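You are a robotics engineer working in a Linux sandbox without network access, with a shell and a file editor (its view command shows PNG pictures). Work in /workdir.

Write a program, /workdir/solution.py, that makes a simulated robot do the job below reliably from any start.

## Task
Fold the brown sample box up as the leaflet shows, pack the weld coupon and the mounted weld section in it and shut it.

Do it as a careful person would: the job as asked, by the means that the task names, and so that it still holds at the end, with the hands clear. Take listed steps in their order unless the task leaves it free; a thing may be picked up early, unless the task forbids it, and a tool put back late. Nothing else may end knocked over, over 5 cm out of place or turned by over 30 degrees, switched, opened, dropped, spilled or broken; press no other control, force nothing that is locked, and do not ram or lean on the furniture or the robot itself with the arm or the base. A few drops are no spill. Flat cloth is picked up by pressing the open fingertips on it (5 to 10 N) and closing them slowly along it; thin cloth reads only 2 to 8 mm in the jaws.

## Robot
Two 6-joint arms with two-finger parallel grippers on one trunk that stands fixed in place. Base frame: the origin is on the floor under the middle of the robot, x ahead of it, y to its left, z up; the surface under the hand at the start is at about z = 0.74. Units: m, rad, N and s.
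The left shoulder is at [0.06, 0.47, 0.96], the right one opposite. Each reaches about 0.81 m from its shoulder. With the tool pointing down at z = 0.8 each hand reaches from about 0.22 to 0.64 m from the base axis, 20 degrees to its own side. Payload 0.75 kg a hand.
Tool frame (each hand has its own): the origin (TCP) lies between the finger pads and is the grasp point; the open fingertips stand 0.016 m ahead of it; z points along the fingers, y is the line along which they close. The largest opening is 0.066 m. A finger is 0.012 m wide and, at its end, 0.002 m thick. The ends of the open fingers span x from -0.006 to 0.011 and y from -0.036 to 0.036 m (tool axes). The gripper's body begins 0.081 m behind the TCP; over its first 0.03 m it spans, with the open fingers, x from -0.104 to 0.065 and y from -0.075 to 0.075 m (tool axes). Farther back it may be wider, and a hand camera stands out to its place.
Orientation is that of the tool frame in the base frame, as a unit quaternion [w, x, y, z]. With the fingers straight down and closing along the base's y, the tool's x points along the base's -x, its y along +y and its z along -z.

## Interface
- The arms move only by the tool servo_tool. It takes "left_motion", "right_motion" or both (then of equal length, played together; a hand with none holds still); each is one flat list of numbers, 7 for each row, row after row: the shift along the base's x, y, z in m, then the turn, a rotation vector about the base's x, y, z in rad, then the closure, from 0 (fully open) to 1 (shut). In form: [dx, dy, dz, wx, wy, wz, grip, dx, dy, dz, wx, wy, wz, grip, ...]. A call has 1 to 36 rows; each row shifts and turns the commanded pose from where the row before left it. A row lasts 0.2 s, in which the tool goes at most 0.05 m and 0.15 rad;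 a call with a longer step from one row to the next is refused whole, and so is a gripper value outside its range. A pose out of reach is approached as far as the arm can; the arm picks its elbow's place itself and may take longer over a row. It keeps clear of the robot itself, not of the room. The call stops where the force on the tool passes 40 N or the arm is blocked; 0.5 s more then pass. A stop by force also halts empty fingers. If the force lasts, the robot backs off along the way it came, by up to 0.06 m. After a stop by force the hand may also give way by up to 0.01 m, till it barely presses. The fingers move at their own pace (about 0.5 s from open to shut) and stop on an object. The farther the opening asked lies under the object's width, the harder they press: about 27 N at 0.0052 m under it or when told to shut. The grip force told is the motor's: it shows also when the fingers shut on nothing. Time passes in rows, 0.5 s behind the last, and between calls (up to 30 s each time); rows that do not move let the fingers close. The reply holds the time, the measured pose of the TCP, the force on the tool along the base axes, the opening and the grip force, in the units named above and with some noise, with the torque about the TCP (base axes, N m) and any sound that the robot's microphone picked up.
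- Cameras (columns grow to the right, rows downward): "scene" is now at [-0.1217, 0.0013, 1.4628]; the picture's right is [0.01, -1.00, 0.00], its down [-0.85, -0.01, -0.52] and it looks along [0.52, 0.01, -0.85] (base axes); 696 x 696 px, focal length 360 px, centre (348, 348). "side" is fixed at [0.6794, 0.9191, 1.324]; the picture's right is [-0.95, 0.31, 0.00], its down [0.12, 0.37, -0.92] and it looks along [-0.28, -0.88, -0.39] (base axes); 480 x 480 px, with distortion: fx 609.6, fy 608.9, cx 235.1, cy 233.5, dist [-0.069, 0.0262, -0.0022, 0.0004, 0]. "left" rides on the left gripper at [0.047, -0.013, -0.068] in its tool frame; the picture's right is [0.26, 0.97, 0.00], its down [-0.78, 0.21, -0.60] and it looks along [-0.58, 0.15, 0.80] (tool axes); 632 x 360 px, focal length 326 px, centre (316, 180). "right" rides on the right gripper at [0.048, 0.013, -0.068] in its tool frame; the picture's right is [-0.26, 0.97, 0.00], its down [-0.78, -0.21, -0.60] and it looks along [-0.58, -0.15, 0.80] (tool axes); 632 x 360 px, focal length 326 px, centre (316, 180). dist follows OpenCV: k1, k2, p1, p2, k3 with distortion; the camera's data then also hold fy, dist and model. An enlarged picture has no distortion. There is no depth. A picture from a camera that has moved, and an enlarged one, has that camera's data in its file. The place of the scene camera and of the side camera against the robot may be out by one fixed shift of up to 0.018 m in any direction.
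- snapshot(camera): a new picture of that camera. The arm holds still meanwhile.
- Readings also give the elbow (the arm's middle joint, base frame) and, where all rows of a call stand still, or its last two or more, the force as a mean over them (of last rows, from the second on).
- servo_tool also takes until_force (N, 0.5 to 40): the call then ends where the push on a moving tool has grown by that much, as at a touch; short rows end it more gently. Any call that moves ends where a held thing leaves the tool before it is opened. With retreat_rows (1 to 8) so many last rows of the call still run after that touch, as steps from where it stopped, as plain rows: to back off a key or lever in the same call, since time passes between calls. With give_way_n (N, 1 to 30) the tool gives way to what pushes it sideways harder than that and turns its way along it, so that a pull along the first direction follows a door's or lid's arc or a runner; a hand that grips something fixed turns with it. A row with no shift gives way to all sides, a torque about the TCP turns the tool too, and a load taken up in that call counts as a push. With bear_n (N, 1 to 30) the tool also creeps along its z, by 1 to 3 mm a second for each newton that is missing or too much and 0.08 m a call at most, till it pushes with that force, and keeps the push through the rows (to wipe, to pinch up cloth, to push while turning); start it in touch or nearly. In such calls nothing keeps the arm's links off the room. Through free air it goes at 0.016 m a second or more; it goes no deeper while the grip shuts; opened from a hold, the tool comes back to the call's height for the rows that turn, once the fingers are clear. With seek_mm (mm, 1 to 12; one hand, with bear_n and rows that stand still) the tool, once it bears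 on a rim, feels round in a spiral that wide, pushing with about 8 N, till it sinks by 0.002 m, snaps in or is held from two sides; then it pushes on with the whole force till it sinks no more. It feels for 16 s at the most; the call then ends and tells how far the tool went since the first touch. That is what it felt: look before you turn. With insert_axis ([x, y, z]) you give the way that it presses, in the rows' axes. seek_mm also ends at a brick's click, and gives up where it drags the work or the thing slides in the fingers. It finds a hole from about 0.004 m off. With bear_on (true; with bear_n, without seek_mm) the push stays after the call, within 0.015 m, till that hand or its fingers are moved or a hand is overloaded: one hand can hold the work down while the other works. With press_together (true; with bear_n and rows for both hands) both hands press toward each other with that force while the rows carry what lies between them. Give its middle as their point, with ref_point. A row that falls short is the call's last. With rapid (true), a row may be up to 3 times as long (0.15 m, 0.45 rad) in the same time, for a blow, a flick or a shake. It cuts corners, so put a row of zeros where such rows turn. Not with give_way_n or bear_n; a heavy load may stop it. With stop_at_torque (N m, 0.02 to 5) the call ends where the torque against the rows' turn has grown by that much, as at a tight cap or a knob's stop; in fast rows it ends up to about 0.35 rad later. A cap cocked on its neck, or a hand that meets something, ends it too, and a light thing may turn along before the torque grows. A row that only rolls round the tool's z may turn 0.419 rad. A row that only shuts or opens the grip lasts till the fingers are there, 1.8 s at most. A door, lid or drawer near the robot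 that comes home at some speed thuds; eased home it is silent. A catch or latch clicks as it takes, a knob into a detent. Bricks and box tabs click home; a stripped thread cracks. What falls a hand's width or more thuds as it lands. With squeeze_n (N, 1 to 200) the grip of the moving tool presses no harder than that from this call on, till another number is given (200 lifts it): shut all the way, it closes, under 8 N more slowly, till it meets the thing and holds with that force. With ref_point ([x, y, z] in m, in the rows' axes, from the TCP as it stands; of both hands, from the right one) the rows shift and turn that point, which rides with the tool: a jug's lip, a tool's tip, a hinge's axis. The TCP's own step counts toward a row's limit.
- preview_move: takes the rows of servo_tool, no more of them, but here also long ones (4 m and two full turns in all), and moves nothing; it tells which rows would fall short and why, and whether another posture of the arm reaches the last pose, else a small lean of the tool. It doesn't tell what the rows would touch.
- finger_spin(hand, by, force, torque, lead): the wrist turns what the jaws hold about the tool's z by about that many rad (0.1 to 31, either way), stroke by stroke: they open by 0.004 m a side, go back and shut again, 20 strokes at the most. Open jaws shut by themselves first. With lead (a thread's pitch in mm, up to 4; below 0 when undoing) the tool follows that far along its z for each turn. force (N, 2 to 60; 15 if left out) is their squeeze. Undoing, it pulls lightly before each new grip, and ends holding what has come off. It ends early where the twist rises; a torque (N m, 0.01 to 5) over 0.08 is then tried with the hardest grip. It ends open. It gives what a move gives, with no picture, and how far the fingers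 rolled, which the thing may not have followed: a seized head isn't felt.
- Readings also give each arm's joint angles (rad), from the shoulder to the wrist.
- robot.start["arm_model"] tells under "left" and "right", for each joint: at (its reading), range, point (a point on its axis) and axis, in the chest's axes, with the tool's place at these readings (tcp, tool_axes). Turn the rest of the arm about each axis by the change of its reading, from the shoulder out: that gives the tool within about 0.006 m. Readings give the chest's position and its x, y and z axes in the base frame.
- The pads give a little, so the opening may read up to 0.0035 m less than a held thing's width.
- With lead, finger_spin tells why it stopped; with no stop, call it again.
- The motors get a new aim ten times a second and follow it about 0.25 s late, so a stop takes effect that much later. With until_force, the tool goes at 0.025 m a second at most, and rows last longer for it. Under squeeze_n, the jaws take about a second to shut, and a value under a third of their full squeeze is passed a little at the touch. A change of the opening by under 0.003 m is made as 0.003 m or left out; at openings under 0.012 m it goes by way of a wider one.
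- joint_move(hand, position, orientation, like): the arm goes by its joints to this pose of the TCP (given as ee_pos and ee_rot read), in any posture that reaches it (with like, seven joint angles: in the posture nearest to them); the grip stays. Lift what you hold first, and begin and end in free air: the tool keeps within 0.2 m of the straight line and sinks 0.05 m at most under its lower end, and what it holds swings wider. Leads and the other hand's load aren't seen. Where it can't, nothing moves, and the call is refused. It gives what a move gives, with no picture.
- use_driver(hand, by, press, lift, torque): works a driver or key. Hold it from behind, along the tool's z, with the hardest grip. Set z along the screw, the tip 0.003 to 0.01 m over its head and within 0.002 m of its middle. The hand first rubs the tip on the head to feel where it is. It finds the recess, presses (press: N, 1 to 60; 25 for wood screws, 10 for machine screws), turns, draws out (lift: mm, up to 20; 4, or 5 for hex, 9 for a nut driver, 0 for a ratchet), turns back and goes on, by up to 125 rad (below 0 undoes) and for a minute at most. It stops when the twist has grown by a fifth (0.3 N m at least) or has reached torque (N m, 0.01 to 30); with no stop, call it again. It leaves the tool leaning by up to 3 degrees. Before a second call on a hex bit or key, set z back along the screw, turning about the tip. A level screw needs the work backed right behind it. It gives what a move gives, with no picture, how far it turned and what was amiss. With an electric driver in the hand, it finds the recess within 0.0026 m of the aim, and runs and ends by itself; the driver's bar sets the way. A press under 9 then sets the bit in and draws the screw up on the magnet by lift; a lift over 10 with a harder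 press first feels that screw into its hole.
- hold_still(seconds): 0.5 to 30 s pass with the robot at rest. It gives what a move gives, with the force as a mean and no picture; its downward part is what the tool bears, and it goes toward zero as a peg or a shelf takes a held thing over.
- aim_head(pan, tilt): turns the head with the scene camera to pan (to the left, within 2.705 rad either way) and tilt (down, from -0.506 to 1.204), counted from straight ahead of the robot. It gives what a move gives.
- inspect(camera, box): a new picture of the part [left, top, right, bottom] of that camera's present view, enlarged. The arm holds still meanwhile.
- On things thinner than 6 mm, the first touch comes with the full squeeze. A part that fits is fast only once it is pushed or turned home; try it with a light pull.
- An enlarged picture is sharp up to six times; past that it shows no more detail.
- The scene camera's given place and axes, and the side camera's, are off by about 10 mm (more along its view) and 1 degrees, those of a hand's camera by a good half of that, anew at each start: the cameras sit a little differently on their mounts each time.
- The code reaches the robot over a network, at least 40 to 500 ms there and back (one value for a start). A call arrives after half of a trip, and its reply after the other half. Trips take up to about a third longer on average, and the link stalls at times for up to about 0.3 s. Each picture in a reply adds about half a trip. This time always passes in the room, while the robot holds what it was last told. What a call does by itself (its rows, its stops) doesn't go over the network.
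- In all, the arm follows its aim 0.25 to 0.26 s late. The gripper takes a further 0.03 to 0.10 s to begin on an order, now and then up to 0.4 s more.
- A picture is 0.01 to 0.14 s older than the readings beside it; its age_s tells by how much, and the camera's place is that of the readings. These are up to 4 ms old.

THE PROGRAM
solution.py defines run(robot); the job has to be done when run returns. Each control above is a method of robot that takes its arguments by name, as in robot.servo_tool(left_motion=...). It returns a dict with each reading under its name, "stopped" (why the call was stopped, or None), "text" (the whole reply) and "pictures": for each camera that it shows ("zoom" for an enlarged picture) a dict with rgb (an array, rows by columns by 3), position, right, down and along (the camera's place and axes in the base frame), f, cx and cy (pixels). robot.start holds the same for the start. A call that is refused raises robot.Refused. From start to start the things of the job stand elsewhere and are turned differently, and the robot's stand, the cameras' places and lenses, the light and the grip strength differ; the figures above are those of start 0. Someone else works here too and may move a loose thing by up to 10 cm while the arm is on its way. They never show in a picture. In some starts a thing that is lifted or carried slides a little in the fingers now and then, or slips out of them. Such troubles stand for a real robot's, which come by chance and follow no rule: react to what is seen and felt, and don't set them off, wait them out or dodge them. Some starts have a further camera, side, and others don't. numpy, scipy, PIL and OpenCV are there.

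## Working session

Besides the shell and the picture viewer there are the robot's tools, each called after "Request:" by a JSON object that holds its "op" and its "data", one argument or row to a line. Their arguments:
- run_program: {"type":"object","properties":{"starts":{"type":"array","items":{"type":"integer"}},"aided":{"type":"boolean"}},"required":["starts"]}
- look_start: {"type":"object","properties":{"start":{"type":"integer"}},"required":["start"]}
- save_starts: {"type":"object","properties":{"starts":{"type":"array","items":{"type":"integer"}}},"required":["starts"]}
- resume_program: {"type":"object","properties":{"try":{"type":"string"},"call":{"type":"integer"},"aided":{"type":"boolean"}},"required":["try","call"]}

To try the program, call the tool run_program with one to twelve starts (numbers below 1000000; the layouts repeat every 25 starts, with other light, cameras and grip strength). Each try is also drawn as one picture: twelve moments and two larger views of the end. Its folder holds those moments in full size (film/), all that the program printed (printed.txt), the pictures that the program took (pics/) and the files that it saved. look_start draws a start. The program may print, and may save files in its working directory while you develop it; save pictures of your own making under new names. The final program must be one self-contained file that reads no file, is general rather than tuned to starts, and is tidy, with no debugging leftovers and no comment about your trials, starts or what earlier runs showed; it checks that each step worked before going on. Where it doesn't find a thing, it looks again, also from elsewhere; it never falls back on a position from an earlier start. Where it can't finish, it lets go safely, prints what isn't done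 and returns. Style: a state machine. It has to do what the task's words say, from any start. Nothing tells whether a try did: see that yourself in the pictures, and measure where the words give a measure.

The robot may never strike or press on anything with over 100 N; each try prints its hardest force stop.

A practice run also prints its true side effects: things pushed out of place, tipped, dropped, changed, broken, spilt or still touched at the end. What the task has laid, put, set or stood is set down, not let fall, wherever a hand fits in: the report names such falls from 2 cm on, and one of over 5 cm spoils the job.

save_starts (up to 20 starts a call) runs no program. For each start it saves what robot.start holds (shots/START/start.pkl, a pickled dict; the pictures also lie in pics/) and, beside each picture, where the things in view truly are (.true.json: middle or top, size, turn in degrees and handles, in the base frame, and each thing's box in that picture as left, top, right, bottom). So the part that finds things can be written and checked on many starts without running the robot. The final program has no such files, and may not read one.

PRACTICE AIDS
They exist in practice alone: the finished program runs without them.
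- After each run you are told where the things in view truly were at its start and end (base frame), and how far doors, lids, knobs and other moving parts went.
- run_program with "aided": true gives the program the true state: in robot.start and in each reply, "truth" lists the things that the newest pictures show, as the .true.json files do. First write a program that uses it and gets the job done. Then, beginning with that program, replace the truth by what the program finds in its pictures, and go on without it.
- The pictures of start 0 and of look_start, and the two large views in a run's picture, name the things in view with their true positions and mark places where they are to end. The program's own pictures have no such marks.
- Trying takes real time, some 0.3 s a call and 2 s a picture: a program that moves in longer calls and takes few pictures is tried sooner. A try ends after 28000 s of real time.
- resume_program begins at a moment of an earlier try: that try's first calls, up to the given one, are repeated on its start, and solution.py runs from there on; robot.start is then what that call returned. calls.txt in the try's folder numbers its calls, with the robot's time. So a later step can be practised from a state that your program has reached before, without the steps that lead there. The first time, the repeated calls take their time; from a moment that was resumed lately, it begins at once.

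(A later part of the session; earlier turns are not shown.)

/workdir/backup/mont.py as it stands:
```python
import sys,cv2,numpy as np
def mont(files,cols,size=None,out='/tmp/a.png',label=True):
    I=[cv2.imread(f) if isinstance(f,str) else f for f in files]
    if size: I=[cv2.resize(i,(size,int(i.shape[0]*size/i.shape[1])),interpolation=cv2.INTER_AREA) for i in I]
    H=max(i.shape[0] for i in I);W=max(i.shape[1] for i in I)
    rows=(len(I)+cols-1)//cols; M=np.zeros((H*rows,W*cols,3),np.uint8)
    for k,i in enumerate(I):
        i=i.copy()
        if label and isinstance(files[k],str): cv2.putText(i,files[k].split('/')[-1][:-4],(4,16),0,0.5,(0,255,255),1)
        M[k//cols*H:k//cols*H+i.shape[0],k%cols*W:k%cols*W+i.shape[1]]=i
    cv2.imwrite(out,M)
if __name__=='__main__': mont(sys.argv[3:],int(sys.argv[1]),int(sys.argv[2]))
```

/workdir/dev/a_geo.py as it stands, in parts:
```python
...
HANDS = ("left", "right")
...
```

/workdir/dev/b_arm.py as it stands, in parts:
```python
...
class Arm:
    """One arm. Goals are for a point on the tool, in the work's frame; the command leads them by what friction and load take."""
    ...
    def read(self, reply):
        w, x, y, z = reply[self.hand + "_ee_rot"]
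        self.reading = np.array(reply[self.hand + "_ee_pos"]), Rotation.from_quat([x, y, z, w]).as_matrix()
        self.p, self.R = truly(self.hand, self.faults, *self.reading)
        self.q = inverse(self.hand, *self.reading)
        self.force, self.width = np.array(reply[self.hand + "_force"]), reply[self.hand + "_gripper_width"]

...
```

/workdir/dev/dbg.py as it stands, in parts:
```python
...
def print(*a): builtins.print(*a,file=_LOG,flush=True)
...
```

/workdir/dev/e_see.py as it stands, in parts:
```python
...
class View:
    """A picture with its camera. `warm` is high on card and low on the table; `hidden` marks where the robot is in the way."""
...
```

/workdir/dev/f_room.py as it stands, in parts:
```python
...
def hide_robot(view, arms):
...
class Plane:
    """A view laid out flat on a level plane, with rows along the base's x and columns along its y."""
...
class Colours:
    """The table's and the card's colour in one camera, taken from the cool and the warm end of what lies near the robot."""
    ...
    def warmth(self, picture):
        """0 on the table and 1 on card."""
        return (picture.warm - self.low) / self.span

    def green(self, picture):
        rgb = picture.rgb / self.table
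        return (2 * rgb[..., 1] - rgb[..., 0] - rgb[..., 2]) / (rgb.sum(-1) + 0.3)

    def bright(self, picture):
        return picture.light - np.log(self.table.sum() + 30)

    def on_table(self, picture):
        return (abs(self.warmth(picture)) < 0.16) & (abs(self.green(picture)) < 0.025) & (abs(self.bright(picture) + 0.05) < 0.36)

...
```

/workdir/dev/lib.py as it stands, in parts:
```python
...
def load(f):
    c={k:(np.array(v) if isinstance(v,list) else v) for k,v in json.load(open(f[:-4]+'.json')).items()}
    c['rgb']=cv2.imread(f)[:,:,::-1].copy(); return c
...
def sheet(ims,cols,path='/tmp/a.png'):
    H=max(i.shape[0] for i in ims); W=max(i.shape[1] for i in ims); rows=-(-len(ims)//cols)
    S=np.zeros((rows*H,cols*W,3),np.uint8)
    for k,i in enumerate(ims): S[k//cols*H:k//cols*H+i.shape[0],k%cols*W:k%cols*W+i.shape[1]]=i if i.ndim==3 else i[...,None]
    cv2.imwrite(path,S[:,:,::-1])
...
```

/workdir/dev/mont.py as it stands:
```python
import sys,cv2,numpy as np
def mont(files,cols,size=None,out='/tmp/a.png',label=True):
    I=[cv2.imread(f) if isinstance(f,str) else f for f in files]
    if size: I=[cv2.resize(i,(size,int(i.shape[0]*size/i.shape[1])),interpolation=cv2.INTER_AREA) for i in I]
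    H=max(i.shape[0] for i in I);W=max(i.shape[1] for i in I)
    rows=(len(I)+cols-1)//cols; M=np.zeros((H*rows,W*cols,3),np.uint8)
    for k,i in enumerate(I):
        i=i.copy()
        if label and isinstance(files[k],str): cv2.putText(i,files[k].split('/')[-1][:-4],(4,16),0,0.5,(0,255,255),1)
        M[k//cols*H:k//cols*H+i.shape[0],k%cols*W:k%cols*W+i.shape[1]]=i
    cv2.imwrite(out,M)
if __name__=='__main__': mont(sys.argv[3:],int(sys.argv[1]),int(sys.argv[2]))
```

```bash
cd /workdir/dev; cat e_see.py f_room.py g_cal.py
```

```text
# ---------------------------------------------------------------- pictures

NAMES = list(PANELS)
FINGER_END = {side: np.array([(x + k * half, side * (33 + y), z) for k in (-1, 1)
                              for x, z, half, ys in ((3.4, 16, 5, (0, 1.6)), (0.56, -34, 18.6, (4.16, 21.7))) for y in ys]) * MM
              for side in (-1, 1)}


def blurred(image, sigma):
    return cv2.GaussianBlur(image.astype(np.float32), (0, 0), sigma)


def sample(image, uv):
    uv = (uv - 0.5).astype(np.float32).reshape(len(uv), -1, 2)
    return cv2.remap(image, uv, None, cv2.INTER_LINEAR, borderMode=cv2.BORDER_REPLICATE)


class View:
    """A picture with its camera. `warm` is high on card and low on the table; `hidden` marks where the robot is in the way."""

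    def __init__(self, picture):
        self.R = np.array([picture[axis] for axis in ("right", "down", "along")], float).T
        self.R, self.p = Rotation.from_matrix(self.R).as_matrix(), np.array(picture["position"], float)
        self.f, self.centre = picture["f"], np.array([picture["cx"], picture["cy"]])
        self.rgb = blurred(picture["rgb"], 0.7)
        total = self.rgb.sum(2) + 30
        self.warm, self.light = (self.rgb[..., 0] - self.rgb[..., 2]) / total, np.log(total)
        self.size = np.array(total.shape[::-1])
        self.hidden = np.zeros(total.shape, np.float32)

    def project(self, points):
        seen = (points - self.p) @ self.R
        return seen[..., :2] / np.maximum(seen[..., 2:], 0.01) * self.f + self.centre

    def on_plane(self, uv, height):
        rays = np.concatenate([(uv - self.centre) / self.f, np.ones_like(uv[..., :1])], -1) @ self.R.T
        return self.p + rays * (height - self.p[2]) / np.minimum(rays[..., 2:], -0.02)

    def gradient(self, points, directions):
        """How the pictures of these points move along these directions when the points move."""
        seen = (points - self.p) @ self.R
        return (np.c_[directions, -np.sum(directions * seen[:, :2], 1) / seen[:, 2]] * self.f / seen[:, 2:]) @ self.R.T


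def make_rims(step=0.005):
    """Points along the cut edges of all panels, on both faces: panel, point, the edge's outward normal and the face's."""
    rims = []
    for number, (name, panel) in enumerate(PANELS.items()):
        for a, b in zip(panel.corners, np.roll(panel.corners, -1, 0)):
            out, count = unit(np.cross(b - a, UP)), round(np.linalg.norm(b - a) / step)
            for point in a + np.outer((np.arange(count) + 0.5) / max(count, 1), b - a):
                joined = any(p.solid.distance(point + out * 0.001) < 0 for n, p in PANELS.items() if n != name)
                rims += [(number, joined, *(point + face * CARD / 2), *out, *face) for face in (UP, -UP)]
    rims = np.array(rims)
    return rims[:, 0].astype(int), rims[:, 1] > 0, rims[:, 2:5], rims[:, 5:8], rims[:, 8:]


RIM_PANEL, RIM_JOINED, RIM_POINT, RIM_OUT, RIM_FACE = make_rims()
FLAT_OUTLINES = [ConvexHull(panel.corners[:, :2]).equations for panel in PANELS.values()]


def hits(frames, eye, points):
    """For each panel and each point, how far along the line of sight the panel lies, with the point at 1."""
    reach = np.full((len(frames), len(points)), np.inf)
    for row, (R, p), outline in zip(reach, frames, FLAT_OUTLINES):
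        start, way = (eye - p) @ R, (points - eye) @ R
        share = (np.copysign(CARD / 2, start[2]) - start[2]) / (way[:, 2] + 1e-12)
        inside = ((start[:2] + share[:, None] * way[:, :2]) @ outline[:, :2].T + outline[:, 2]).max(1) < 0
        row[inside & (share > 0)] = share[inside & (share > 0)]
    return reach


class Outline:
    """The box's visible edges in one view: their points, the panels they are on, and whether they stand against other card."""

    def __init__(self, view, box, margin=0.004):
        frames = [box.frame(name) for name in NAMES]
        R, p = (np.array(part)[RIM_PANEL] for part in zip(*frames))
        points, out, face = ((R @ v[..., None])[..., 0] for v in (RIM_POINT, RIM_OUT, RIM_FACE))
        points = points + p
        sight = unit(points - view.p)
        uv = view.project(points)
        keep = ((np.sum(out * sight, 1) * np.sum(face * sight, 1) < 0) & (sight @ view.R[:, 2] > 0.3)
                & ((uv > 4) & (uv < view.size - 4)).all(1) & (points[:, 2] > TABLE - 0.01))
        keep[keep] = sample(view.hidden, uv[keep])[:, 0] < 0.01
        points, out, face, sight, panel, joined = (v[keep] for v in (points, out, face, sight, RIM_PANEL, RIM_JOINED))
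        along = np.cross(out, face)
        across = np.cross(sight, along)
        length = np.linalg.norm(across, axis=1)
        across = across * np.sign(np.sum(across * (out + face), 1))[:, None] / (length[:, None] + 1e-9)
        near, far = (hits(frames, view.p, points + across * gap) for gap in (0.0003, margin))
        near[panel, np.arange(len(panel))] = np.inf
        behind = np.minimum(near.min(0), far.min(0))
        keep = (length > 0.25) & (behind > np.where(joined, 1.012, 1.003))
        self.points, self.panel, self.free = points[keep], panel[keep], np.isinf(behind[keep])
        self.uv = view.project(self.points)
        tangent = view.project(self.points + along[keep] * 0.001) - self.uv
        normal = unit(tangent[:, ::-1] * [1, -1])
        self.normal = normal * np.sign(np.sum(normal * (view.project(self.points + across[keep] * 0.001) - self.uv), 1))[:, None]

    def profile(self, view, reach):
        """How much each place across each edge looks like that edge, from 0 to 1."""
        steps = np.arange(-reach - 2, reach + 3)
        uv = self.uv[:, None] + self.normal[:, None] * steps[:, None]
        warm, light, hidden = (sample(image, uv) for image in (view.warm, view.light, view.hidden))
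        cooler = np.tanh(np.maximum(0, warm[:, :-4] - warm[:, 4:] - 0.01) / 0.25)
        shaded = 0.6 * np.tanh(abs(light[:, 1:-3] - light[:, 3:-1]) / 0.25)
        return np.where(self.free[:, None], cooler, shaded) * (np.maximum(hidden[:, :-4], hidden[:, 4:]) < 0.01)

    def match(self, view, reach):
        """For each edge point, how many pixels farther out the picture has it, and how sure that is."""
        likeness = self.profile(view, reach)
        rows, steps = np.arange(len(likeness)), np.arange(-reach, reach + 1)
        best = np.clip((likeness * np.exp(-0.7 * (steps / reach) ** 2)).argmax(1), 1, 2 * reach - 1)
        a, b, c = (likeness[rows, best + k] for k in (-1, 0, 1))
        return steps[best] + np.clip((c - a) / np.maximum(2 * (2 * b - a - c), 1e-3), -1, 1), np.clip((b - 0.08) / 0.3, 0, 1)


def silhouette(view, box, scale, border=0):
    mask = np.zeros((view.size[::-1] + 2 * border) // scale, np.uint8)
    for name, panel in PANELS.items():
        uv = (np.clip(view.project(box.point(name, panel.corners)), -4000, 4000) + border) / scale - 0.5
        cv2.fillPoly(mask, [np.int32(uv * 8)], 1, cv2.LINE_8, 3)
    return mask.astype(np.float32)


def robust_step(J, miss, sure, spread, prior, moved):
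    """The change that takes away most of these misses while strays count little, and how surely it is known."""
    step = np.zeros(len(prior))
    for tolerance in (3, 1.5, 1, 1, 1):
        weight = sure / (1 + ((miss - J @ step) / (tolerance * spread)) ** 2) / spread ** 2
        information = J.T @ (J * weight[:, None]) + prior
        step = np.linalg.solve(information, J.T @ (weight * miss) - prior @ moved)
    return step, information


# ---------------------------------------------------------------- finding things

LEAFLET = np.array([(x, y, TABLE + z) for x in (-0.21, 0.21) for y, z in ((0, 0), (0.08, 0.265), (0.1, 0.265), (0.193, 0))])
IN_SIGHT = 0.235
NEARBY = np.array([(x, y, TABLE) for x in (IN_SIGHT, 0.85) for y in (-0.62, 0.55)])


def cover(mask, view, points, value=1):
    """Paints the picture of a convex body."""
    points = points[(points - view.p) @ view.R[:, 2] > 0.03]
    if len(points) > 2:
        cv2.fillConvexPoly(mask, cv2.convexHull(np.int32(np.clip(view.project(points), -4000, 4000))), value)
    return mask


def hide_robot(view, arms):
    cube = np.array(list(product((-1, 1), repeat=3)))
    cover(view.hidden, view, PLATFORM.corners * [0.9, 1, 1] + [0.02, 0, 0])
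    for hand, arm in arms.items():
        joints = forward(hand, arm.q)[3][1:4]
        hand_parts = [part.corners for part in PALM] + [finger_points(side, arm.grip) for side in (-1, 1)]
        for points, radius in [(joints[:2], 0.04), (joints[1:], 0.04)] + [(part @ arm.R.T + arm.p, 0.007) for part in hand_parts]:
            cover(view.hidden, view, (points[:, None] + cube * radius).reshape(-1, 3))


class Plane:
    """A view laid out flat on a level plane, with rows along the base's x and columns along its y."""

    def __init__(self, view, height=TABLE, cell=0.004, corners=((0.1, -0.9), (1.0, 0.8))):
        self.cell, self.origin = cell, np.array(corners[0], float)
        self.xy = np.stack(np.meshgrid(*(np.arange(a, b, cell) for a, b in zip(*corners)), indexing="ij"), -1)
        uv = view.project(np.dstack([self.xy, np.full(self.xy.shape[:2], height)]))
        self.rgb, self.warm, self.light = (sample(image, uv) for image in (view.rgb, view.warm, view.light))
        self.known = (sample(view.hidden, uv) < 0.01) & ((uv > 1) & (uv < view.size - 1)).all(-1)

    def stencil(self, polygons, yaw, radius):
        mask = np.zeros((2 * radius + 1,) * 2, np.uint8)
        for corners in polygons:
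            cells = np.array(corners)[:, :2] @ turn(2, yaw)[:2, :2].T / self.cell + radius
            cv2.fillPoly(mask, [np.int32(cells[:, ::-1] * 8)], 1, cv2.LINE_8, 3)
        return mask.astype(np.float32)

    def search(self, layers, yaws, allowed=lambda yaw: 1):
        """The place where each layer's polygons best cover that layer's map, and the score there."""
        radius = int(max(np.linalg.norm(np.array(c)[:, :2], axis=1).max() for _, polygons in layers for c in polygons) / self.cell) + 1
        best = (-np.inf, None)
        for yaw in yaws:
            score = allowed(yaw)
            for image, polygons in layers:
                stencil = self.stencil(polygons, yaw, radius)
                score = score * np.maximum(0, cv2.filter2D(np.float32(image * self.known), -1, stencil / stencil.sum(),
                                                           borderType=cv2.BORDER_CONSTANT))
            cell = np.unravel_index(score.argmax(), score.shape)
            if score[cell] > best[0]:
                best = (score[cell], Place(*self.xy[cell], yaw))
        return best


def rectangle(xs, ys):
    return [(xs[0], ys[0]), (xs[1], ys[0]), (xs[1], ys[1]), (xs[0], ys[1])]


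class Colours:
    """The table's and the card's colour in one camera, taken from the cool and the warm end of what lies near the robot."""

    def __init__(self, plane):
        near = plane.known & (abs(plane.xy - [0.45, -0.05]) < [0.18, 0.4]).all(-1)
        low, high = np.percentile(plane.warm[near], (15, 93))
        self.table, self.card = (np.median(plane.rgb[near & (abs(plane.warm - end) < 0.02)], 0) for end in (low, high))
        self.low, self.span = low, high - low

    def warmth(self, picture):
        """0 on the table and 1 on card."""
        return (picture.warm - self.low) / self.span

    def green(self, picture):
        rgb = picture.rgb / self.table
        return (2 * rgb[..., 1] - rgb[..., 0] - rgb[..., 2]) / (rgb.sum(-1) + 0.3)

    def bright(self, picture):
        return picture.light - np.log(self.table.sum() + 30)

    def on_table(self, picture):
        return (abs(self.warmth(picture)) < 0.16) & (abs(self.green(picture)) < 0.025) & (abs(self.bright(picture) + 0.05) < 0.36)

    def on_card(self, picture):
        return (self.warmth(picture) > 0.65) & (self.green(picture) < 0.04) & (self.bright(picture) > -0.6)


def find_blank(plane, colours):
    """The places at which the flat blank may lie, one for each way round."""
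    card = colours.on_card(plane) - 1.0 * colours.on_table(plane) - 0.4 * ~colours.on_card(plane)
    shape = [(card, [panel.corners for panel in PANELS.values()])]
    score, place = plane.search(shape, rad(np.arange(0, 360, 5)))
    return score, [plane.search(shape, place.yaw + rad(np.arange(-4, 5, 2) + way))[1] for way in (0, 180)]


def find_leaflet(plane, colours):
    white = 1.0 * ((colours.bright(plane) > 0.3) & (colours.warmth(plane) < 0.75))
    table = colours.on_table(plane)
    layers = [(white - table, [rectangle((-0.21, 0.21), (0, 0.014))]), (white - 2 * table, [rectangle((-0.21, 0.21), (0, 0.2))]),
              (table - white + 0.5 * colours.on_card(plane), [rectangle((-0.21, 0.21), (-0.018, -0.004))])]

    def facing(yaw):
        return unit(plane.xy) @ turn(2, yaw)[:2, 1] > 0.75

    place = plane.search(layers, rad(np.arange(-170, -10, 3)), facing)[1]
    return plane.search(layers, place.yaw + rad(np.arange(-2, 3)), facing)


def find_table(plane, colours, place):
    """The edges of the table round the box: those sides of its outline beyond which the floor shows."""
    table = colours.on_table(plane) & plane.known
    top = cv2.morphologyEx(np.uint8(table), cv2.MORPH_OPEN, np.ones((7, 7)))
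    labels = cv2.connectedComponents(top)[1]
    near = np.linalg.norm(plane.xy - place.p[:2], axis=-1) < 0.36
    points = plane.xy[np.isin(labels, labels[near & (top > 0)])].astype(np.float32)
    floor = plane.known & ~table & ~colours.on_card(plane)
    edges = [(-1, 0, IN_SIGHT)]
    corners = cv2.approxPolyDP(cv2.convexHull(points), 0.008, True)[:, 0]
    for a, b in zip(corners, np.roll(corners, -1, 0)):
        out = unit((b - a)[::-1] * [1, -1])
        out = out * np.sign(out @ (a - corners.mean(0)))
        cells = np.clip(np.int32((np.linspace(a, b, 40) + out * 0.02 - plane.origin) / plane.cell), 0, np.array(floor.shape) - 1)
        if np.linalg.norm(b - a) > 0.15 and floor[tuple(cells.T)].mean() > 0.6:
            edges.append((*out, 0.008 - out @ a))
    return edges


# ---------------------------------------------------------------- calibrating cameras and arms on the flat blank

MOUNT_SPREAD = np.r_[[0.007] * 3, [rad(0.45)] * 3]
SCENE_SPREAD = np.r_[[0.014] * 3, [rad(1.0)] * 3]
FAULT_SPREAD = np.r_[rad([0.8, 1.3, 1.2, 2.0, 2.0, 3.0]), 0.006, 0.003, 0.003, rad([0.5, 0.5]), [0.0008] * 3, [rad(0.2)] * 3]
REPEATS_WITHIN = np.r_[[0.0004] * 3, [0.001] * 3]


def finger_mask(pictures):
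    """The fingers are what stays dark in all of a hand camera's pictures."""
    grey = np.percentile([picture["rgb"].mean(2) for picture in pictures], 75, axis=0).astype(np.float32)
    grey = cv2.resize(grey, None, fx=2, fy=2)
    level = cv2.threshold(np.uint8(grey), 0, 1, cv2.THRESH_OTSU)[0]
    low, high = cv2.erode(grey, np.ones((15, 15))), cv2.dilate(grey, np.ones((15, 15)))
    return np.uint8(np.where((low < level) & (high > 1.6 * low + 5), grey < (low + high) / 2, grey < min(level, 0.55 * np.percentile(grey, 70))))


def fit_mount(view, reading, mask):
    """The hand camera's place and axes in the tool's frame, from the outline of the open fingers."""
    p, R = (view.p - reading[0]) @ reading[1], reading[1].T @ view.R
    contours = sorted(cv2.findContours(mask, cv2.RETR_EXTERNAL, cv2.CHAIN_APPROX_NONE)[0], key=cv2.contourArea)[-2:]
    outlines = {}
    for side, contour in zip((-1, 1), sorted(contours, key=lambda c: c[:, 0, 0].mean())):
        uv = (contour[:, 0] + 0.5) / 2
        off_tip = np.linalg.norm(uv - uv[np.argmax(uv @ [-side, -1])], axis=1)
        hull = ConvexHull(uv[off_tip < 150]).equations
        outlines[side] = uv[(off_tip < 115) & ((uv @ hull[:, :2].T + hull[:, 2]).max(1) > -1.5)][::3]

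    def misses(x):
        parts = [x / MOUNT_SPREAD]
        for side, uv in outlines.items():
            seen = (FINGER_END[side] - p - x[:3]) @ R @ rot(x[3:])
            hull = ConvexHull(seen[:, :2] / seen[:, 2:] * view.f + view.centre).equations
            parts.append((uv @ hull[:, :2].T + hull[:, 2]).max(1) + 0.25)
        return np.concatenate(parts)

    fit = least_squares(misses, np.zeros(6), loss="soft_l1", x_scale=MOUNT_SPREAD)
    if len(outlines) < 2 or np.median(abs(fit.fun)) > 0.7:
        raise Trouble("a hand camera does not show its fingers clearly")
    return p + fit.x[:3], R @ rot(fit.x[3:])


def shift_onto_card(view, box, card, reach, scale=4):
    """By how many pixels the picture has the box away from where it is expected, and how well it fits there."""
    small = cv2.resize((card * (1 - view.hidden)).astype(np.float32), tuple(view.size // scale), interpolation=cv2.INTER_AREA)
    score = cv2.matchTemplate(silhouette(view, box, scale, reach), small, cv2.TM_CCORR)
    row, column = np.unravel_index(score.argmax(), score.shape)
    return reach - scale * np.array([column, row]), score.max()


def locate_camera(view, blank, reaches):
    """Moves the view's camera to where the blank's outline fits; returns how surely, and the share of the outline that fits."""
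    moved, prior = np.zeros(6), np.diag(np.r_[[0.03] * 3, [0.08] * 3] ** -2.0)
    for reach in reaches:
        outline = Outline(view, blank)
        if len(outline.points) < 20:
            return np.zeros((6, 6)), 0
        miss, sure = outline.match(view, reach)
        G = view.gradient(outline.points, outline.normal)
        J = -np.c_[G, np.cross(outline.points - view.p, G)]
        step, information = robust_step(J, miss, sure * outline.free, max(0.7, reach / 4), prior, moved)
        moved, view.p, view.R = moved + step, view.p + step[:3], rot(step[3:]) @ view.R
    return information - prior, np.mean((abs(miss - J @ step) < 1.5)[outline.free] & (sure[outline.free] > 0.3))


class Sighting:
    """One view of the flat blank, and what it tells of its camera's pose in the blank's frame."""

    def __init__(self, view, hand=None, reading=None, mount=None):
        self.view, self.hand, self.reading, self.mount = view, hand, reading, mount
        self.given, self.weight, self.found = (view.p, view.R), np.zeros((6, 6)), (view.p, view.R)

    def expected(self, x):
        if self.hand:
            p, R = truly(self.hand, faults_of(self.hand, x), *self.reading)
            p, R = p + R @ self.mount[0], R @ self.mount[1]
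        else:
            p, R = self.given[0] + x[3:6], rot(x[6:9]) @ self.given[1]
        place = Place(*x[:3])
        return place.local(p), place.R.T @ R

    def measure(self, x, rough):
        view = self.view
        view.p, view.R = self.expected(x)
        if rough and self.hand:
            shift = shift_onto_card(view, Box(), np.clip((view.warm - 0.07) / 0.05, -1, 1), 96)[0]
            view.R = view.R @ rot([shift[1] / view.f, -shift[0] / view.f, 0])
        information, self.fits = locate_camera(view, Box(), (24, 16, 16, 10, 10, 6, 4, 3, 3) if rough else (6, 4, 3, 3))
        information = information * (self.fits > 0.6) + np.eye(6)
        self.weight = np.linalg.cholesky(np.linalg.inv(np.linalg.inv(information) + np.diag(REPEATS_WITHIN ** 2))).T
        self.found = view.p, view.R

    def misses(self, x):
        p, R = self.expected(x)
        return self.weight @ np.r_[p - self.found[0], rotvec(R @ self.found[1].T)]


def faults_of(hand, x):
    return x[9:].reshape(2, -1)[HANDS.index(hand)]


def adjust(sightings, x):
    """The blank's place, the scene camera's fault and both arms' faults that agree best with all sightings."""
    spread = np.r_[1, 1, 1, SCENE_SPREAD, FAULT_SPREAD, FAULT_SPREAD]
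    middle = np.r_[x[:3], np.zeros(len(x) - 3)]

    def misses(y):
        parts = [sighting.misses(y) for sighting in sightings]
        return np.concatenate([(y - middle) / spread, *(part / (1 + part @ part / 25) ** 0.35 for part in parts)])

    return least_squares(misses, x, x_scale=np.minimum(spread, 0.02), max_nfev=20).x


def viewpoints(hand, place, room, count=8):
    """Postures, as unlike each other as may be, from which this hand's camera has a good view of the blank."""
    camera, sight = np.array([0.047, 0.0, -0.068]), unit([-0.43, 0.15 if hand == "left" else -0.15, 0.9])
    strokes = []
    for R, y, height in product(any_roll(tool_directions((0, 15, 30, 42), 30)), (-90, 40, 190), (0.1, 0.16)):
        way = R @ sight
        if way[2] < -0.75:
            strokes.append(Stroke(R, 0, 0.0, [spot(0, y) + way * (height + R[2] @ camera) / way[2] + R @ (TIP - camera)]))
    choices = Choices(strokes, [Box()], ())
    cost, q = choices.costs(hand, [place], room)
    q = q[np.argsort(cost)[:max(count, np.sum(cost < 1.2))], 0, 0]
    chosen = [q[0]]
    while len(chosen) < count:
        chosen.append(q[np.linalg.norm((q[:, None] - chosen) * [3, 3, 2, 1.5, 2, 1], axis=2).min(1).argmax()])
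    return sorted(chosen, key=lambda joints: joints[5])
```

```bash
cd /workdir/dev; cat dbg.py x_common.py e13.py e14.py lib.py t_room.py t_cal.py mk.sh fk.sh fake.py last.sh
```

```text
import builtins, pickle, time
_LOG=open('out.txt','w')
def print(*a): builtins.print(*a,file=_LOG,flush=True)
np.set_printoptions(precision=3,suppress=True,linewidth=200)
TN={'lid flap':'flap','right lid wing':'right wing','left lid wing':'left wing'}
SHORT={'right side':'Rs','left side':'Ls','right front ear':'Rfe','left front ear':'Lfe','right back ear':'Rbe','left back ear':'Lbe','front wall':'fw','wall top':'wt','inner wall':'iw','back wall':'bw','lid':'lid','right wing':'Rw','left wing':'Lw','flap':'fl'}
class Spy:
    """wraps robot: logs calls, keeps the latest truth"""
    def __init__(s,robot):
        s.r=robot; s.start=robot.start; s.Refused=robot.Refused; s.T={}; s.n=0; s.shown={}; s.tag=''; s.quiet=False; s.ref=None; s._sc=None; s.note('start',{},robot.start)
    def note(s,name,k,r):
        for t in r.get('truth',[]): s.T[t['name']]=t
        d={a:b for a,b in r.items() if a!='pictures'}; d['call']=name; d['tag']=s.tag
        d['pics']={c:{a:b for a,b in p.items() if a!='rgb'} for c,p in r.get('pictures',{}).items()}
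        with open('log.pkl','ab') as f: pickle.dump(d,f)
        s.last=r
    def __getattr__(s,name):
        def call(**k):
            r=getattr(s.r,name)(**k); s.n+=1; s.note(name,k,r); return r
        return call
    def angles(s): return {TN.get(n[17:],n[17:]):t['now'] for n,t in s.T.items() if 'now' in t}
    def box(s):
        b=s.T['brown sample box']; return Place(*b['centre'][:2],rad(b['yaw'])),Box(s.angles())
    def items(s):
        return {n:Item(n,Place(*t['centre'][:2],rad(t['yaw'])),t['size'],'section' in n,t['centre'][2]-t['size'][2]/2) for n,t in s.T.items() if n in ('weld coupon','mounted weld section')}
    def things(s):
        out={}
        for n in ('weld coupon','mounted weld section','sample box leaflet'):
            if n in s.T:
                t=s.T[n]; P=Place(*t['centre'][:2],rad(t['yaw'])); h=np.array(t['size'])/2
                out[n]=Solid([P.world(np.array([a*h[0],b*h[1],t['centre'][2]+c*h[2]])) for a in(-1,1) for b in(-1,1) for c in(-1,1)],1)
        return out
    def news(s,key='look'):
        b=s.T.get('brown sample box')
        if not b: return ''
        d={SHORT[k]:v for k,v in s.angles().items()}; d['box']=(*np.round(np.array(b['centre'][:2])*1000).astype(int).tolist(),b['yaw'],b['tilt'])
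        old=s.shown.setdefault(key,{}); out={k:v for k,v in d.items() if (v!=old.get(k) if k=='box' else abs(v-old.get(k,0))>0.9)}
        old.update(out); return ' '.join(f'{k}={v}' for k,v in out.items()).replace(', ',',')
def _ints(v): return '['+' '.join(str(int(round(x))) for x in v)+']'
_update=Body.update
def _logged(self,reply,hands=()):
    _update(self,reply,hands); s=self.robot
    if not isinstance(s,Spy): return
    extra=[l for l in reply['text'].split('\n') if not l.startswith(('left_','right_','left joints','right joints','chest','head','time_s','stops so far'))]
    import inspect
    fr=[f.function for f in inspect.stack(0)[2:5] if f.function not in ('move','run','<module>')]
    print(s.n,'/'.join(fr[:1]),' | '.join(f"{h[0]}{_ints((A.tip-UP*TABLE)*1000)} e{_ints(A.error*1000)} F{_ints(A.force@A.work.R)}"+(f' w{A.width*1000:.0f}' if 0.002<A.width<0.064 else '') for h in hands for A in [self.arms[h]]),s.news('step'),' '.join(extra)[:160])
Body.update=_logged
def proj(c,P):
    d=np.asarray(P,float)-c['position']; z=d@c['along']
    return np.stack([c['cx']+c['f']*(d@c['right'])/z,c['cy']+c.get('fy',c['f'])*(d@c['down'])/z],-1)
def zoom_at(robot,cam,P,size):
    c=robot.start['pictures'][cam] if cam=='side' or not hasattr(robot,'_sc') or not isinstance(robot._sc,dict) else robot._sc
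    u=proj(c,P); h=size/2*c['f']/((np.asarray(P)-c['position'])@c['along']); H,W=c['rgb'].shape[:2]; h=min(h,H/2-1)
    u=np.clip(u,[h,h],[W-h,H-h])
    return robot.inspect(camera=cam,box=[int(x) for x in (u[0]-h,u[1]-h,u[0]+h,u[1]+h)])
def desc(hand,k,place):
    z=k.R[:,2]; return f"{hand[0]} dir{deg(np.arctan2(z[1],z[0])):.0f} tilt{deg(np.arccos(-z[2])):.0f} q{_ints(deg(inverse(hand,place.world(k.tcps[0]),place.R@k.R)))}"
def pl(P): return f"({P.p[0]*1000:.0f},{P.p[1]*1000:.0f},{deg(P.yaw)%360:.0f})"
import os
if os.environ.get('FAKE'): Hands.meet_edge=lambda s,*a: None
def leaflet(a,b):
    a,b=np.array([*a,TABLE]),np.array([*b,TABLE]); n=unit(np.cross(UP,b-a))
    return Solid([p+n*d+UP*h for p in (a,b) for d,h in ((0,0),(0.08,0.265),(0.193,0),(0.1,0.265))],1)
def room10(things=()): return Room([(-1,0,0.255),(0,1,-0.59)],[leaflet((0.645,0.235),(0.68,-0.19)),*things])

LONG={v:k for k,v in SHORT.items()}
def look(b):
    b.robot.snapshot(camera='scene'); print('  look',b.robot.n,b.robot.news())
    b.items=b.robot.items(); b.place,b.box=b.robot.box()
    inside={n for n,i in b.items.items() if abs(b.place.local(i.place.p)).max()<0.08}
    b.box.load=[b.place.local(b.items[n].solid.points) for n in inside]
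    b.loose={n:i for n,i in b.items.items() if n not in inside}; b.room=room10([i.solid for i in b.loose.values()])
def pack(b,n):
    i=b.loose[n]
    if i.round: T=[(Place(x*MM,y*MM,rad(a)),abs(x)/200) for x in (-42,42) for y in (-20,20) for a in range(0,360,30)]
    else: T=[(Place(x*MM,y*MM,rad(a+f)),c) for x in (-30,30) for a,y,c in ((0,24,0),(90,26,0)) for f in (0,180)]
    job=Transfer(b.box,i,b.place.of(i.place),T,TABLE+CARD)
    plan=job.plan(room10([o.solid for m,o in b.loose.items() if m!=n]),b.place)
    if plan.cost<8: execute(b,job,plan)
    else: print('NO PACK',n)
def execute(b,job,plan,*a):
    print('  do',b.robot.n,type(job).__name__,getattr(job,'name',''),f'{plan.cost:.1f}',*[desc(h,k,b.place)+' |' for h,k in plan.strokes.items()])
    b.work_at(b.place,b.box)
    try:
        b.hover(plan.strokes)
        job.perform(b,plan.hand,plan.worker,plan.holder,*a)
    except Trouble as e:
        print('TROUBLE',b.robot.n,e); b.let_go(*plan.strokes)
    b.leave(*plan.strokes); look(b)
def drag(b,goal):
    A=b.box.angles; walls=[n for n in ('left side','right side') if 70<A[n]<110]+['front wall']*(A['inner wall']>80)
    job=Carry(b.box,walls) if walls else Drag(b.box)
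    for share in (1,0.5,0.25):
        G=b.place.toward(goal,share); plan=job.plan(b.room,b.place,b.place.toward(G,0.5),G)
        if plan.cost<6: return execute(b,job,plan,G)
    print('NO DRAG'); raise Trouble("no drag")
GRID=[Place(x,y,rad(a)) for x in np.arange(0.30,0.55,0.02) for y in np.arange(-0.2,0.21,0.04) for a in range(105,256,10)]
def attempt(b,make,*a,good=2.2):
    for k in range(4):
        t=time.process_time(); job=make(b.box,*a); plan=job.plan(b.room,b.place)
        if plan.cost>good:
            c,P=job.best_place(b.room,[(P,0.5+2*b.place.apart(P)) for P in GRID])
            print(f'  here {plan.cost:.1f} best {c:.1f}',P and pl(P),f'{time.process_time()-t:.0f}s')
            if P and c<plan.cost-0.3*k and k<3: drag(b,P); continue
        if plan.cost<8: execute(b,job,plan)
        else: print('NO WAY',make.__name__,a)
        return
def begin(robot,**known):
    b=Hands(Spy(robot))
    for k,v in known.items(): b.robot.T.setdefault('brown sample box '+{v:k for k,v in TN.items()}.get(LONG[k],LONG[k]),{'now':v})
    b.home(); look(b); return b
def run(robot):
    b=begin(robot,Rs=82,Ls=88,Lfe=89,Rfe=89,Lbe=-21,fw=43); A=lambda n:b.box.angles[n]
    if A('lid')<12: attempt(b,RaiseLid)
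    if A('lid')<12: return
    for n in ('right side','left side'):
        if A(n)<70: attempt(b,FoldOver,n,146)
        if A(n)<70: return
    for n in ('right front ear','left front ear'):
        if A(n)<70: attempt(b,FoldEar,n,160)
        if A(n)<70: return
    if A('front wall')<30: attempt(b,FoldOver,'front wall',88,3)
    if A('front wall')<30: return
    attempt(b,RollFront)
    if A('inner wall')<80 or A('wall top')<80: return
    for n in ('right back ear','left back ear'):
        if A(n)<70: attempt(b,FoldEar,n,160)
        if A(n)<70: return

def run(robot):
    b=begin(robot,Rs=89,Ls=89,Lfe=89,Rfe=89,fw=89.5,wt=80,iw=98.6,Rbe=82,Lbe=86,Rw=98,Lw=99,fl=70,lid=19); A=lambda n:b.box.angles[n]
    b.robot._sc=b.robot.last['pictures']['scene']
    for k in range(3):
        if A('back wall')<14: attempt(b,CreaseBack,good=4)
    if A('back wall')<14 and not os.environ.get('FAKE'): return
    for n in ('weld coupon','mounted weld section')*2:
        if n in b.loose: pack(b,n)
    attempt(b,Shut,good=4)
    b.wait(30); look(b)
    zoom_at(b.robot,'scene',b.place.p+UP*0.78,0.36)
import sys,os,json,glob,pickle
os.environ.setdefault('OMP_NUM_THREADS','1')
for _f in os.environ.get('LIB','a_geo.py b_arm.py c_plan.py d_ops.py').split():
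    exec(compile(open('/workdir/dev/'+_f).read(),_f,'exec'))
np.set_printoptions(precision=3,suppress=True,linewidth=200)
def load(f):
    c={k:(np.array(v) if isinstance(v,list) else v) for k,v in json.load(open(f[:-4]+'.json')).items()}
    c['rgb']=cv2.imread(f)[:,:,::-1].copy(); return c
def proj(c,P):
    d=np.asarray(P,float)-c['position']; z=d@c['along']
    return np.stack([c['cx']+c['f']*(d@c['right'])/z,c['cy']+c.get('fy',c['f'])*(d@c['down'])/z],-1)
def readlog(run):
    out=[]
    with open(f'{run}/log.pkl','rb') as f:
        while True:
            try: out.append(pickle.load(f))
            except EOFError: return out
def pose_of(d,h):
    w,x,y,z=d[h+'_ee_rot']; return np.array(d[h+'_ee_pos']),Rotation.from_quat([x,y,z,w]).as_matrix()
def sheet(ims,cols,path='/tmp/a.png'):
    H=max(i.shape[0] for i in ims); W=max(i.shape[1] for i in ims); rows=-(-len(ims)//cols)
    S=np.zeros((rows*H,cols*W,3),np.uint8)
    for k,i in enumerate(ims): S[k//cols*H:k//cols*H+i.shape[0],k%cols*W:k%cols*W+i.shape[1]]=i if i.ndim==3 else i[...,None]
    cv2.imwrite(path,S[:,:,::-1])
def shots(run):
    """(log entry with accumulated truth under 'T', picture) for each picture taken"""
    F=[f for f in sorted(glob.glob(f'{run}/pics/*.png'),key=lambda f:int(os.path.basename(f).split('_')[0])) if not os.path.basename(f).startswith('000')]
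    T={}; D=[]; last={}
    for d in readlog(run):
        last.update({k:v for k,v in d.items() if k.startswith(('left_','right_'))}); d.update(last)
        for t in d.get('truth',[]): T[t['name']]=t
        d['T']=dict(T)
        if d['pics'] and d['call']!='start': D.append(d)
    return list(zip(D,F[-len(D):]))
import os; os.environ['LIB']='a_geo.py b_arm.py c_plan.py e_see.py f_room.py g_cal.py'
exec(open('/workdir/dev/lib.py').read())
import time
ims=[]; ROOMS={}
for s in range(25):
    st=pickle.load(open(f'/workdir/shots/{s}/start.pkl','rb')); V=View(st['pictures']['scene']); T={}
    for f in glob.glob(f'/workdir/shots/{s}/pics/*.true.json'):
        for t in json.load(open(f))['things']: T[t['name']]=t
    t0=time.process_time(); hide_robot(V,{h:Arm(h,st) for h in HANDS}); P=Plane(V); C=Colours(P)
    sc,pls=find_blank(P,C); x=np.r_[pls[0].p[:2],pls[0].yaw,np.zeros(40)]; S=Sighting(V); S.measure(x,False); S.measure(adjust([S],x),False)
    b=T['brown sample box']; pls=[Place(*b['centre'][:2],rad(b['yaw']))]; V.p,V.R=pls[0].world(V.p),pls[0].R@V.R; P=Plane(V); ls,lp=find_leaflet(P,C); cover(V.hidden,V,lp.world(LEAFLET)); E=find_table(Plane(V),C,pls[0]); b=T['brown sample box']
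    print(s,'%.2f'%ls,end='; '); 0 and print(s,'%.2f %.2f'%(sc,ls),'span %.2f'%C.span,'%.2f'%S.fits,(lp.p[:2]*1000).round(),round(deg(lp.yaw)),len(E),'%.1fs'%(time.process_time()-t0))
    im=np.clip(P.rgb*(0.6+0.7*P.known[...,None]),0,255).astype(np.uint8); im[C.on_table(P)&P.known,2]=200
    px=lambda p:np.int32(((np.array(p)[:,:2]-P.origin)/P.cell)[:,::-1])
    for p in PANELS.values(): cv2.polylines(im,[px(pls[0].world(p.corners))],True,(255,0,0))
    cv2.polylines(im,[px(lp.world(LEAFLET[[0,3,7,4]]))],True,(255,0,255))
    ins=np.uint8(Room(E).inside(P.xy)>0); cv2.drawContours(im,cv2.findContours(ins,0,1)[0],-1,(0,255,0))
    im=im[::-1,::-1][:,20:400].copy(); cv2.putText(im,str(s),(4,20),0,0.7,(255,255,0),2); ims.append(im); ROOMS[s]=(E,(*lp.p[:2],lp.yaw),T)
sheet(ims,5,'/tmp/b.png'); pickle.dump(ROOMS,open('/workdir/dev/rooms.pkl','wb'))
import os; os.environ['LIB']='a_geo.py b_arm.py c_plan.py e_see.py f_room.py g_cal.py'
exec(open('/workdir/dev/lib.py').read())
import time
exec("def true_place"+open('/workdir/dev/pnp.py').read().split("def true_place")[1].split("def at(")[0])
OUT=pickle.load(open('/tmp/pnp.pkl','rb'))
for run in sorted(glob.glob('/workdir/runs/047_*')):
    SH=shots(run); tp=true_place(SH[-1][0]['T']); t0=time.process_time()
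    def scene(k):
        V=View(load(SH[k][1])); hide_robot(V,{h:Arm(h,SH[k][0]) for h in HANDS}); return V
    P=Plane(scene(1)); C=Colours(P); sc,pls=find_blank(P,C); x=np.r_[pls[0].p[:2],pls[0].yaw,np.zeros(40)]
    S=[Sighting(scene(2))]; S[0].measure(x,True); x=adjust(S,x); print(run[-7:],'scene fit %.2f'%S[0].fits,((x[:2]-tp.p[:2])*1000).round(1),round(deg(wrap(x[2]-tp.yaw)),1),(x[3:6]*1000).round(1),deg(x[6:9]).round(2))
    for h in HANDS:
        A=[(d,load(f)) for d,f in SH if h in f][:int(sys.argv[1])]; mask=finger_mask([c for d,c in A]); m=fit_mount(View(A[0][1]),pose_of(A[0][0],h),mask)
        for d,c in A:
            V=View(c); V.hidden=cv2.dilate(mask[::2,::2],np.ones((9,9))).astype(np.float32); S.append(Sighting(V,h,pose_of(d,h),m)); S[-1].measure(x,True)
    x=adjust(S,x)
    for s in S: s.measure(x,False)
    x=adjust(S,x); G=Place(*x[:3])
    print('  fits',np.array([s.fits for s in S]).round(1),'chi',np.array([np.linalg.norm(s.misses(x)) for s in S]).round(0),'%.1fs'%(time.process_time()-t0))
    print('  gauge',((x[:2]-tp.p[:2])*1000).round(1),round(deg(wrap(x[2]-tp.yaw)),1),(x[3:6]*1000).round(1),deg(x[6:9]).round(2))
    for h in HANDS:
        E=[]
        for r in OUT[run[-11:],h][int(sys.argv[1]):16]:
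            p,R=truly(h,faults_of(h,x),r['p'],r['R'])
            if np.trace(np.linalg.inv(r['H'])[:3,:3])<0.002**2: E.append(G.local(p+R@TIP)-tp.local(r['pt']+r['Rt']@[0.0025,0,0.016]))
        print('  ',h,len(E),(np.sqrt(np.mean(np.square(E),0))*1000).round(1),(abs(np.array(E)).max(0)*1000).round(1))
#!/bin/bash
cd /workdir/dev; cat a_geo.py b_arm.py c_plan.py d_ops.py dbg.py "$@" > ../solution.py; python3 -m py_compile ../solution.py
#!/bin/bash
# fk.sh x y yaw name=angle ... : dry run
cd /workdir/dev; OMP_NUM_THREADS=1 OPENBLAS_NUM_THREADS=1 python3 fake.py 10 "$@" 2>&1 | tail -8; grep -v '^[0-9]' /tmp/fake/out.txt | grep -v look | head -${N:-8} | cut -c1-170
"""kinematic stand-in that only catches Python errors: fake.py [start]"""
import sys,os,json,glob,pickle,runpy,numpy as np
from scipy.spatial.transform import Rotation as Rot
os.environ['FAKE']='1'
st=int(sys.argv[1]) if len(sys.argv)>1 else 10
class Fake:
    class Refused(Exception): pass
    def __init__(s):
        s.start=pickle.load(open(f'/workdir/shots/{st}/start.pkl','rb'))
        d=json.load(open(f'/workdir/shots/{st}/pics/000_scene.true.json')); s.start['truth']=d if isinstance(d,list) else d['things']
        if len(sys.argv)>4:
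            for t in s.start['truth']:
                if t['name']=='brown sample box': t['centre'][:2]=map(float,sys.argv[2:4]); t['yaw']=float(sys.argv[4])
                for a in sys.argv[5:]:
                    if t['name'].endswith(a.split('=')[0].replace('_',' ')): t['now']=float(a.split('=')[1])
        s.s=dict(s.start); s.s['text']=''; s.s['stopped']=None
        s.P={h:np.array(s.s[h+'_ee_pos']) for h in('left','right')}; s.R={h:Rot.from_quat(np.roll(s.s[h+'_ee_rot'],-1)) for h in s.P}
    def servo_tool(s,**k):
        for h in s.P:
            if h+'_motion' not in k: continue
            M=np.array(k[h+'_motion']).reshape(-1,7); assert len(M)<=36 and np.isfinite(M).all()
            assert np.linalg.norm(M[:,:3],axis=1).max()<=.05 and np.linalg.norm(M[:,3:6],axis=1).max()<=.15 and 0<=M[:,6].min() and M[:,6].max()<=1
            for r in M: s.P[h]=s.P[h]+r[:3]; s.R[h]=Rot.from_rotvec(r[3:6])*s.R[h]
            p=s.P[h].copy(); w=0.033*(1-M[-1,6]); low=min(s.R[h].apply([0,y,0.016])[2] for y in(w,-w)); p[2]=max(p[2],0.742-low)
            s.s[h+'_ee_pos']=p.tolist(); s.s[h+'_ee_rot']=np.roll(s.R[h].as_quat(),1).tolist(); s.s[h+'_gripper_width']=2*w
        return dict(s.s)
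    def inspect(s,**k): return {**s.s,'pictures':{'zoom':s.start['pictures']['scene']}}
    def __getattr__(s,n): return lambda **k: dict(s.s)
os.makedirs('/tmp/fake',exist_ok=True); os.chdir('/tmp/fake')
for f in glob.glob('*'): os.remove(f)
runpy.run_path('/workdir/solution.py')['run'](Fake())
#!/bin/bash
# last.sh            -> notes only; last.sh A B [run] -> calls A..B
cd /workdir; R=${3:-$(ls -d runs/* | tail -1)}
if [ -z "$1" ]; then echo $R $(date +%T); grep -v '^[0-9]' $R/out.txt | cut -c1-200 | tr -s ' '; grep -v '^ *[~^]' $R/printed.txt | tail -4 | cut -c1-200
else awk -v a=$1 -v b=$2 '/^[0-9]/{n=$1} n>=a&&n<=b' $R/out.txt | cut -c1-220 | tr -s ' '; fi
```

```bash
cd /workdir/dev; mkdir -p ../backup2; cp *.py *.sh *.md ../backup2/; python3 mont.py 3 464 ../shots/9/pics/000_scene.png ../shots/14/pics/000_scene.png ../shots/17/pics/000_scene.png ../shots/0/pics/000_scene.png ../shots/20/pics/000_scene.png ../shots/15/pics/000_scene.png; ls ../runs | tr '\n' ' '
```

```text
003_start16 004_start16 005_start10 006_start10 007_start10 008_start10 009_start10 010_start10 011_start10 012_start10 013_start10 014_start10 015_start10 016_start10 016_start3 016_start31 017_start10 018_start10 019_start10 020_start10 021_start10 022_start10 023_start10 024_start10 025_start10 026_start10 027_start10 028_start10 029_start10 030_start10 031_start10 032_start10 033_start10 034_start10 035_start10 036_start10 037_start10 038_start10 039_start10 040_start10 041_start10 042_start10 043_start10 044_start10 045_start1 045_start11 045_start13 045_start16 045_start2 045_start21 045_start24 045_start8 046_start1 046_start16 046_start21 046_start8 047_start10 047_start13 047_start2 047_start24 
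```

View /tmp/a.png

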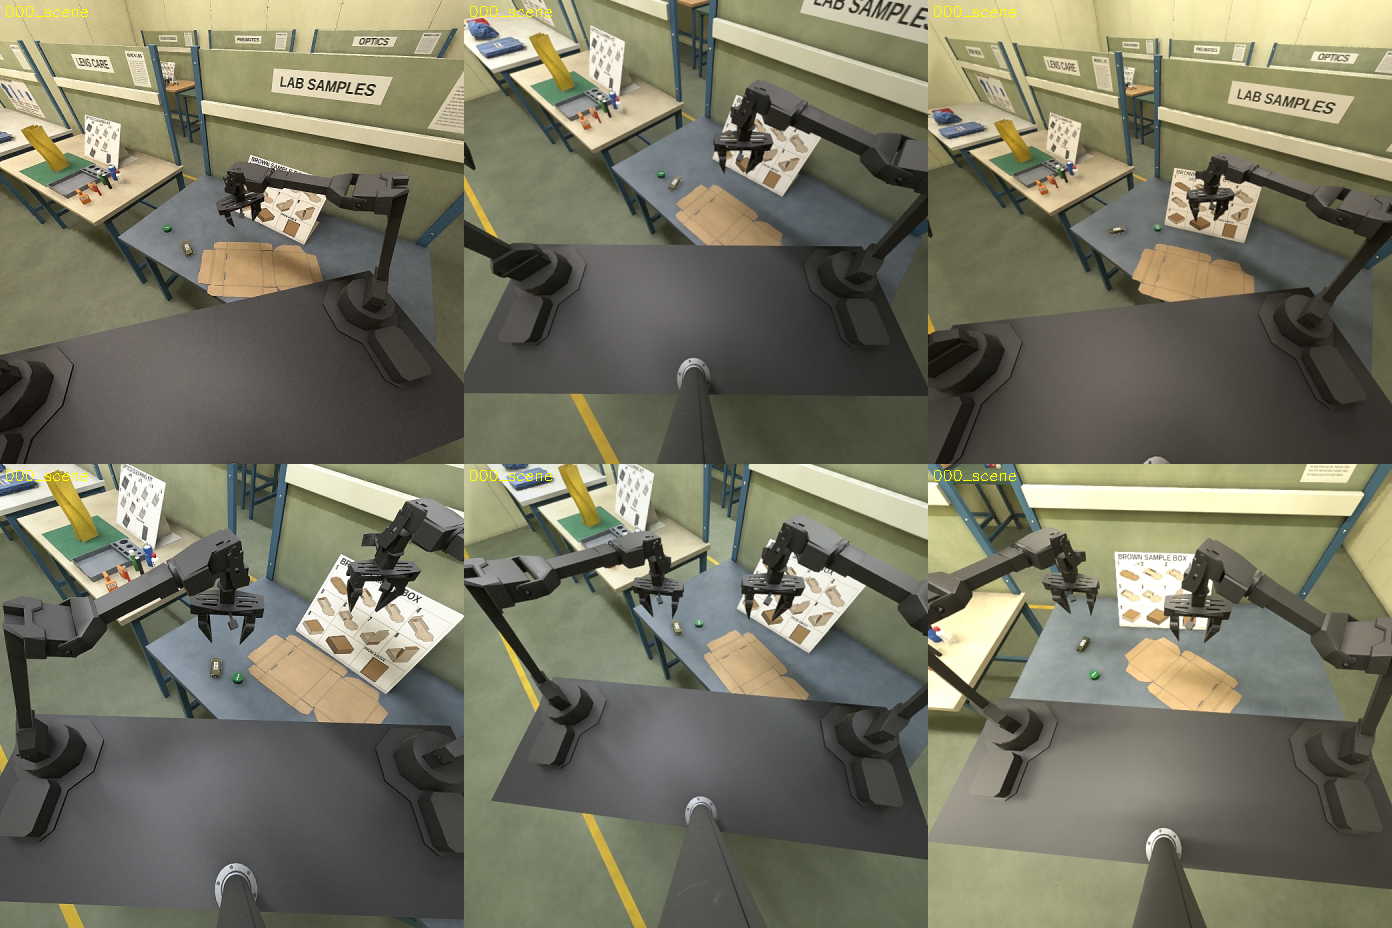

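```bash
cd /workdir/dev; cat > /tmp/t1.py <<'E'
import os; os.environ['LIB']='a_geo.py b_arm.py c_plan.py e_see.py f_room.py g_cal.py'
exec(open('/workdir/dev/lib.py').read())
ims=[]
for s in (9,14,17):
    st=pickle.load(open(f'/workdir/shots/{s}/start.pkl','rb')); V=View(st['pictures']['scene'])
    hide_robot(V,{h:Arm(h,st) for h in HANDS}); P=Plane(V); C=Colours(P)
    im=np.clip(P.rgb*(0.6+0.7*P.known[...,None]),0,255).astype(np.uint8); ims.append(im[::-1,::-1].copy())
    im[C.on_table(P)&P.known,2]=220;  ims.append(im[::-1,::-1].copy())
    for p in ((0.3,0.4),(0.4,0.55),(0.55,0.1),(0.3,0.25),(0.25,0.2)):
        c=tuple(np.int32((np.array(p)-P.origin)/P.cell)); print(s,p,'%.2f %.3f %.2f'%(C.warmth(P)[c],C.green(P)[c],C.bright(P)[c]),end=' | ')
    print()
sheet(ims,2)
E
python3 /tmp/t1.py
```

```text
9 (0.3, 0.4) 0.41 0.044 0.04 | 9 (0.4, 0.55) 0.45 0.045 -0.04 | 9 (0.55, 0.1) 0.02 0.004 0.06 | 9 (0.3, 0.25) 0.44 0.050 -0.02 | 9 (0.25, 0.2) 0.41 0.044 -0.00 | 
14 (0.3, 0.4) 0.45 0.048 0.09 | 14 (0.4, 0.55) 0.46 0.050 0.08 | 14 (0.55, 0.1) 0.48 0.025 -0.25 | 14 (0.3, 0.25) 0.43 0.054 0.06 | 14 (0.25, 0.2) 0.43 0.047 -0.04 | 
17 (0.3, 0.4) 0.43 0.051 -0.04 | 17 (0.4, 0.55) 0.44 0.057 -0.07 | 17 (0.55, 0.1) 0.02 -0.002 0.07 | 17 (0.3, 0.25) 0.43 0.051 -0.02 | 17 (0.25, 0.2) 0.41 0.053 -0.02 | 
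```

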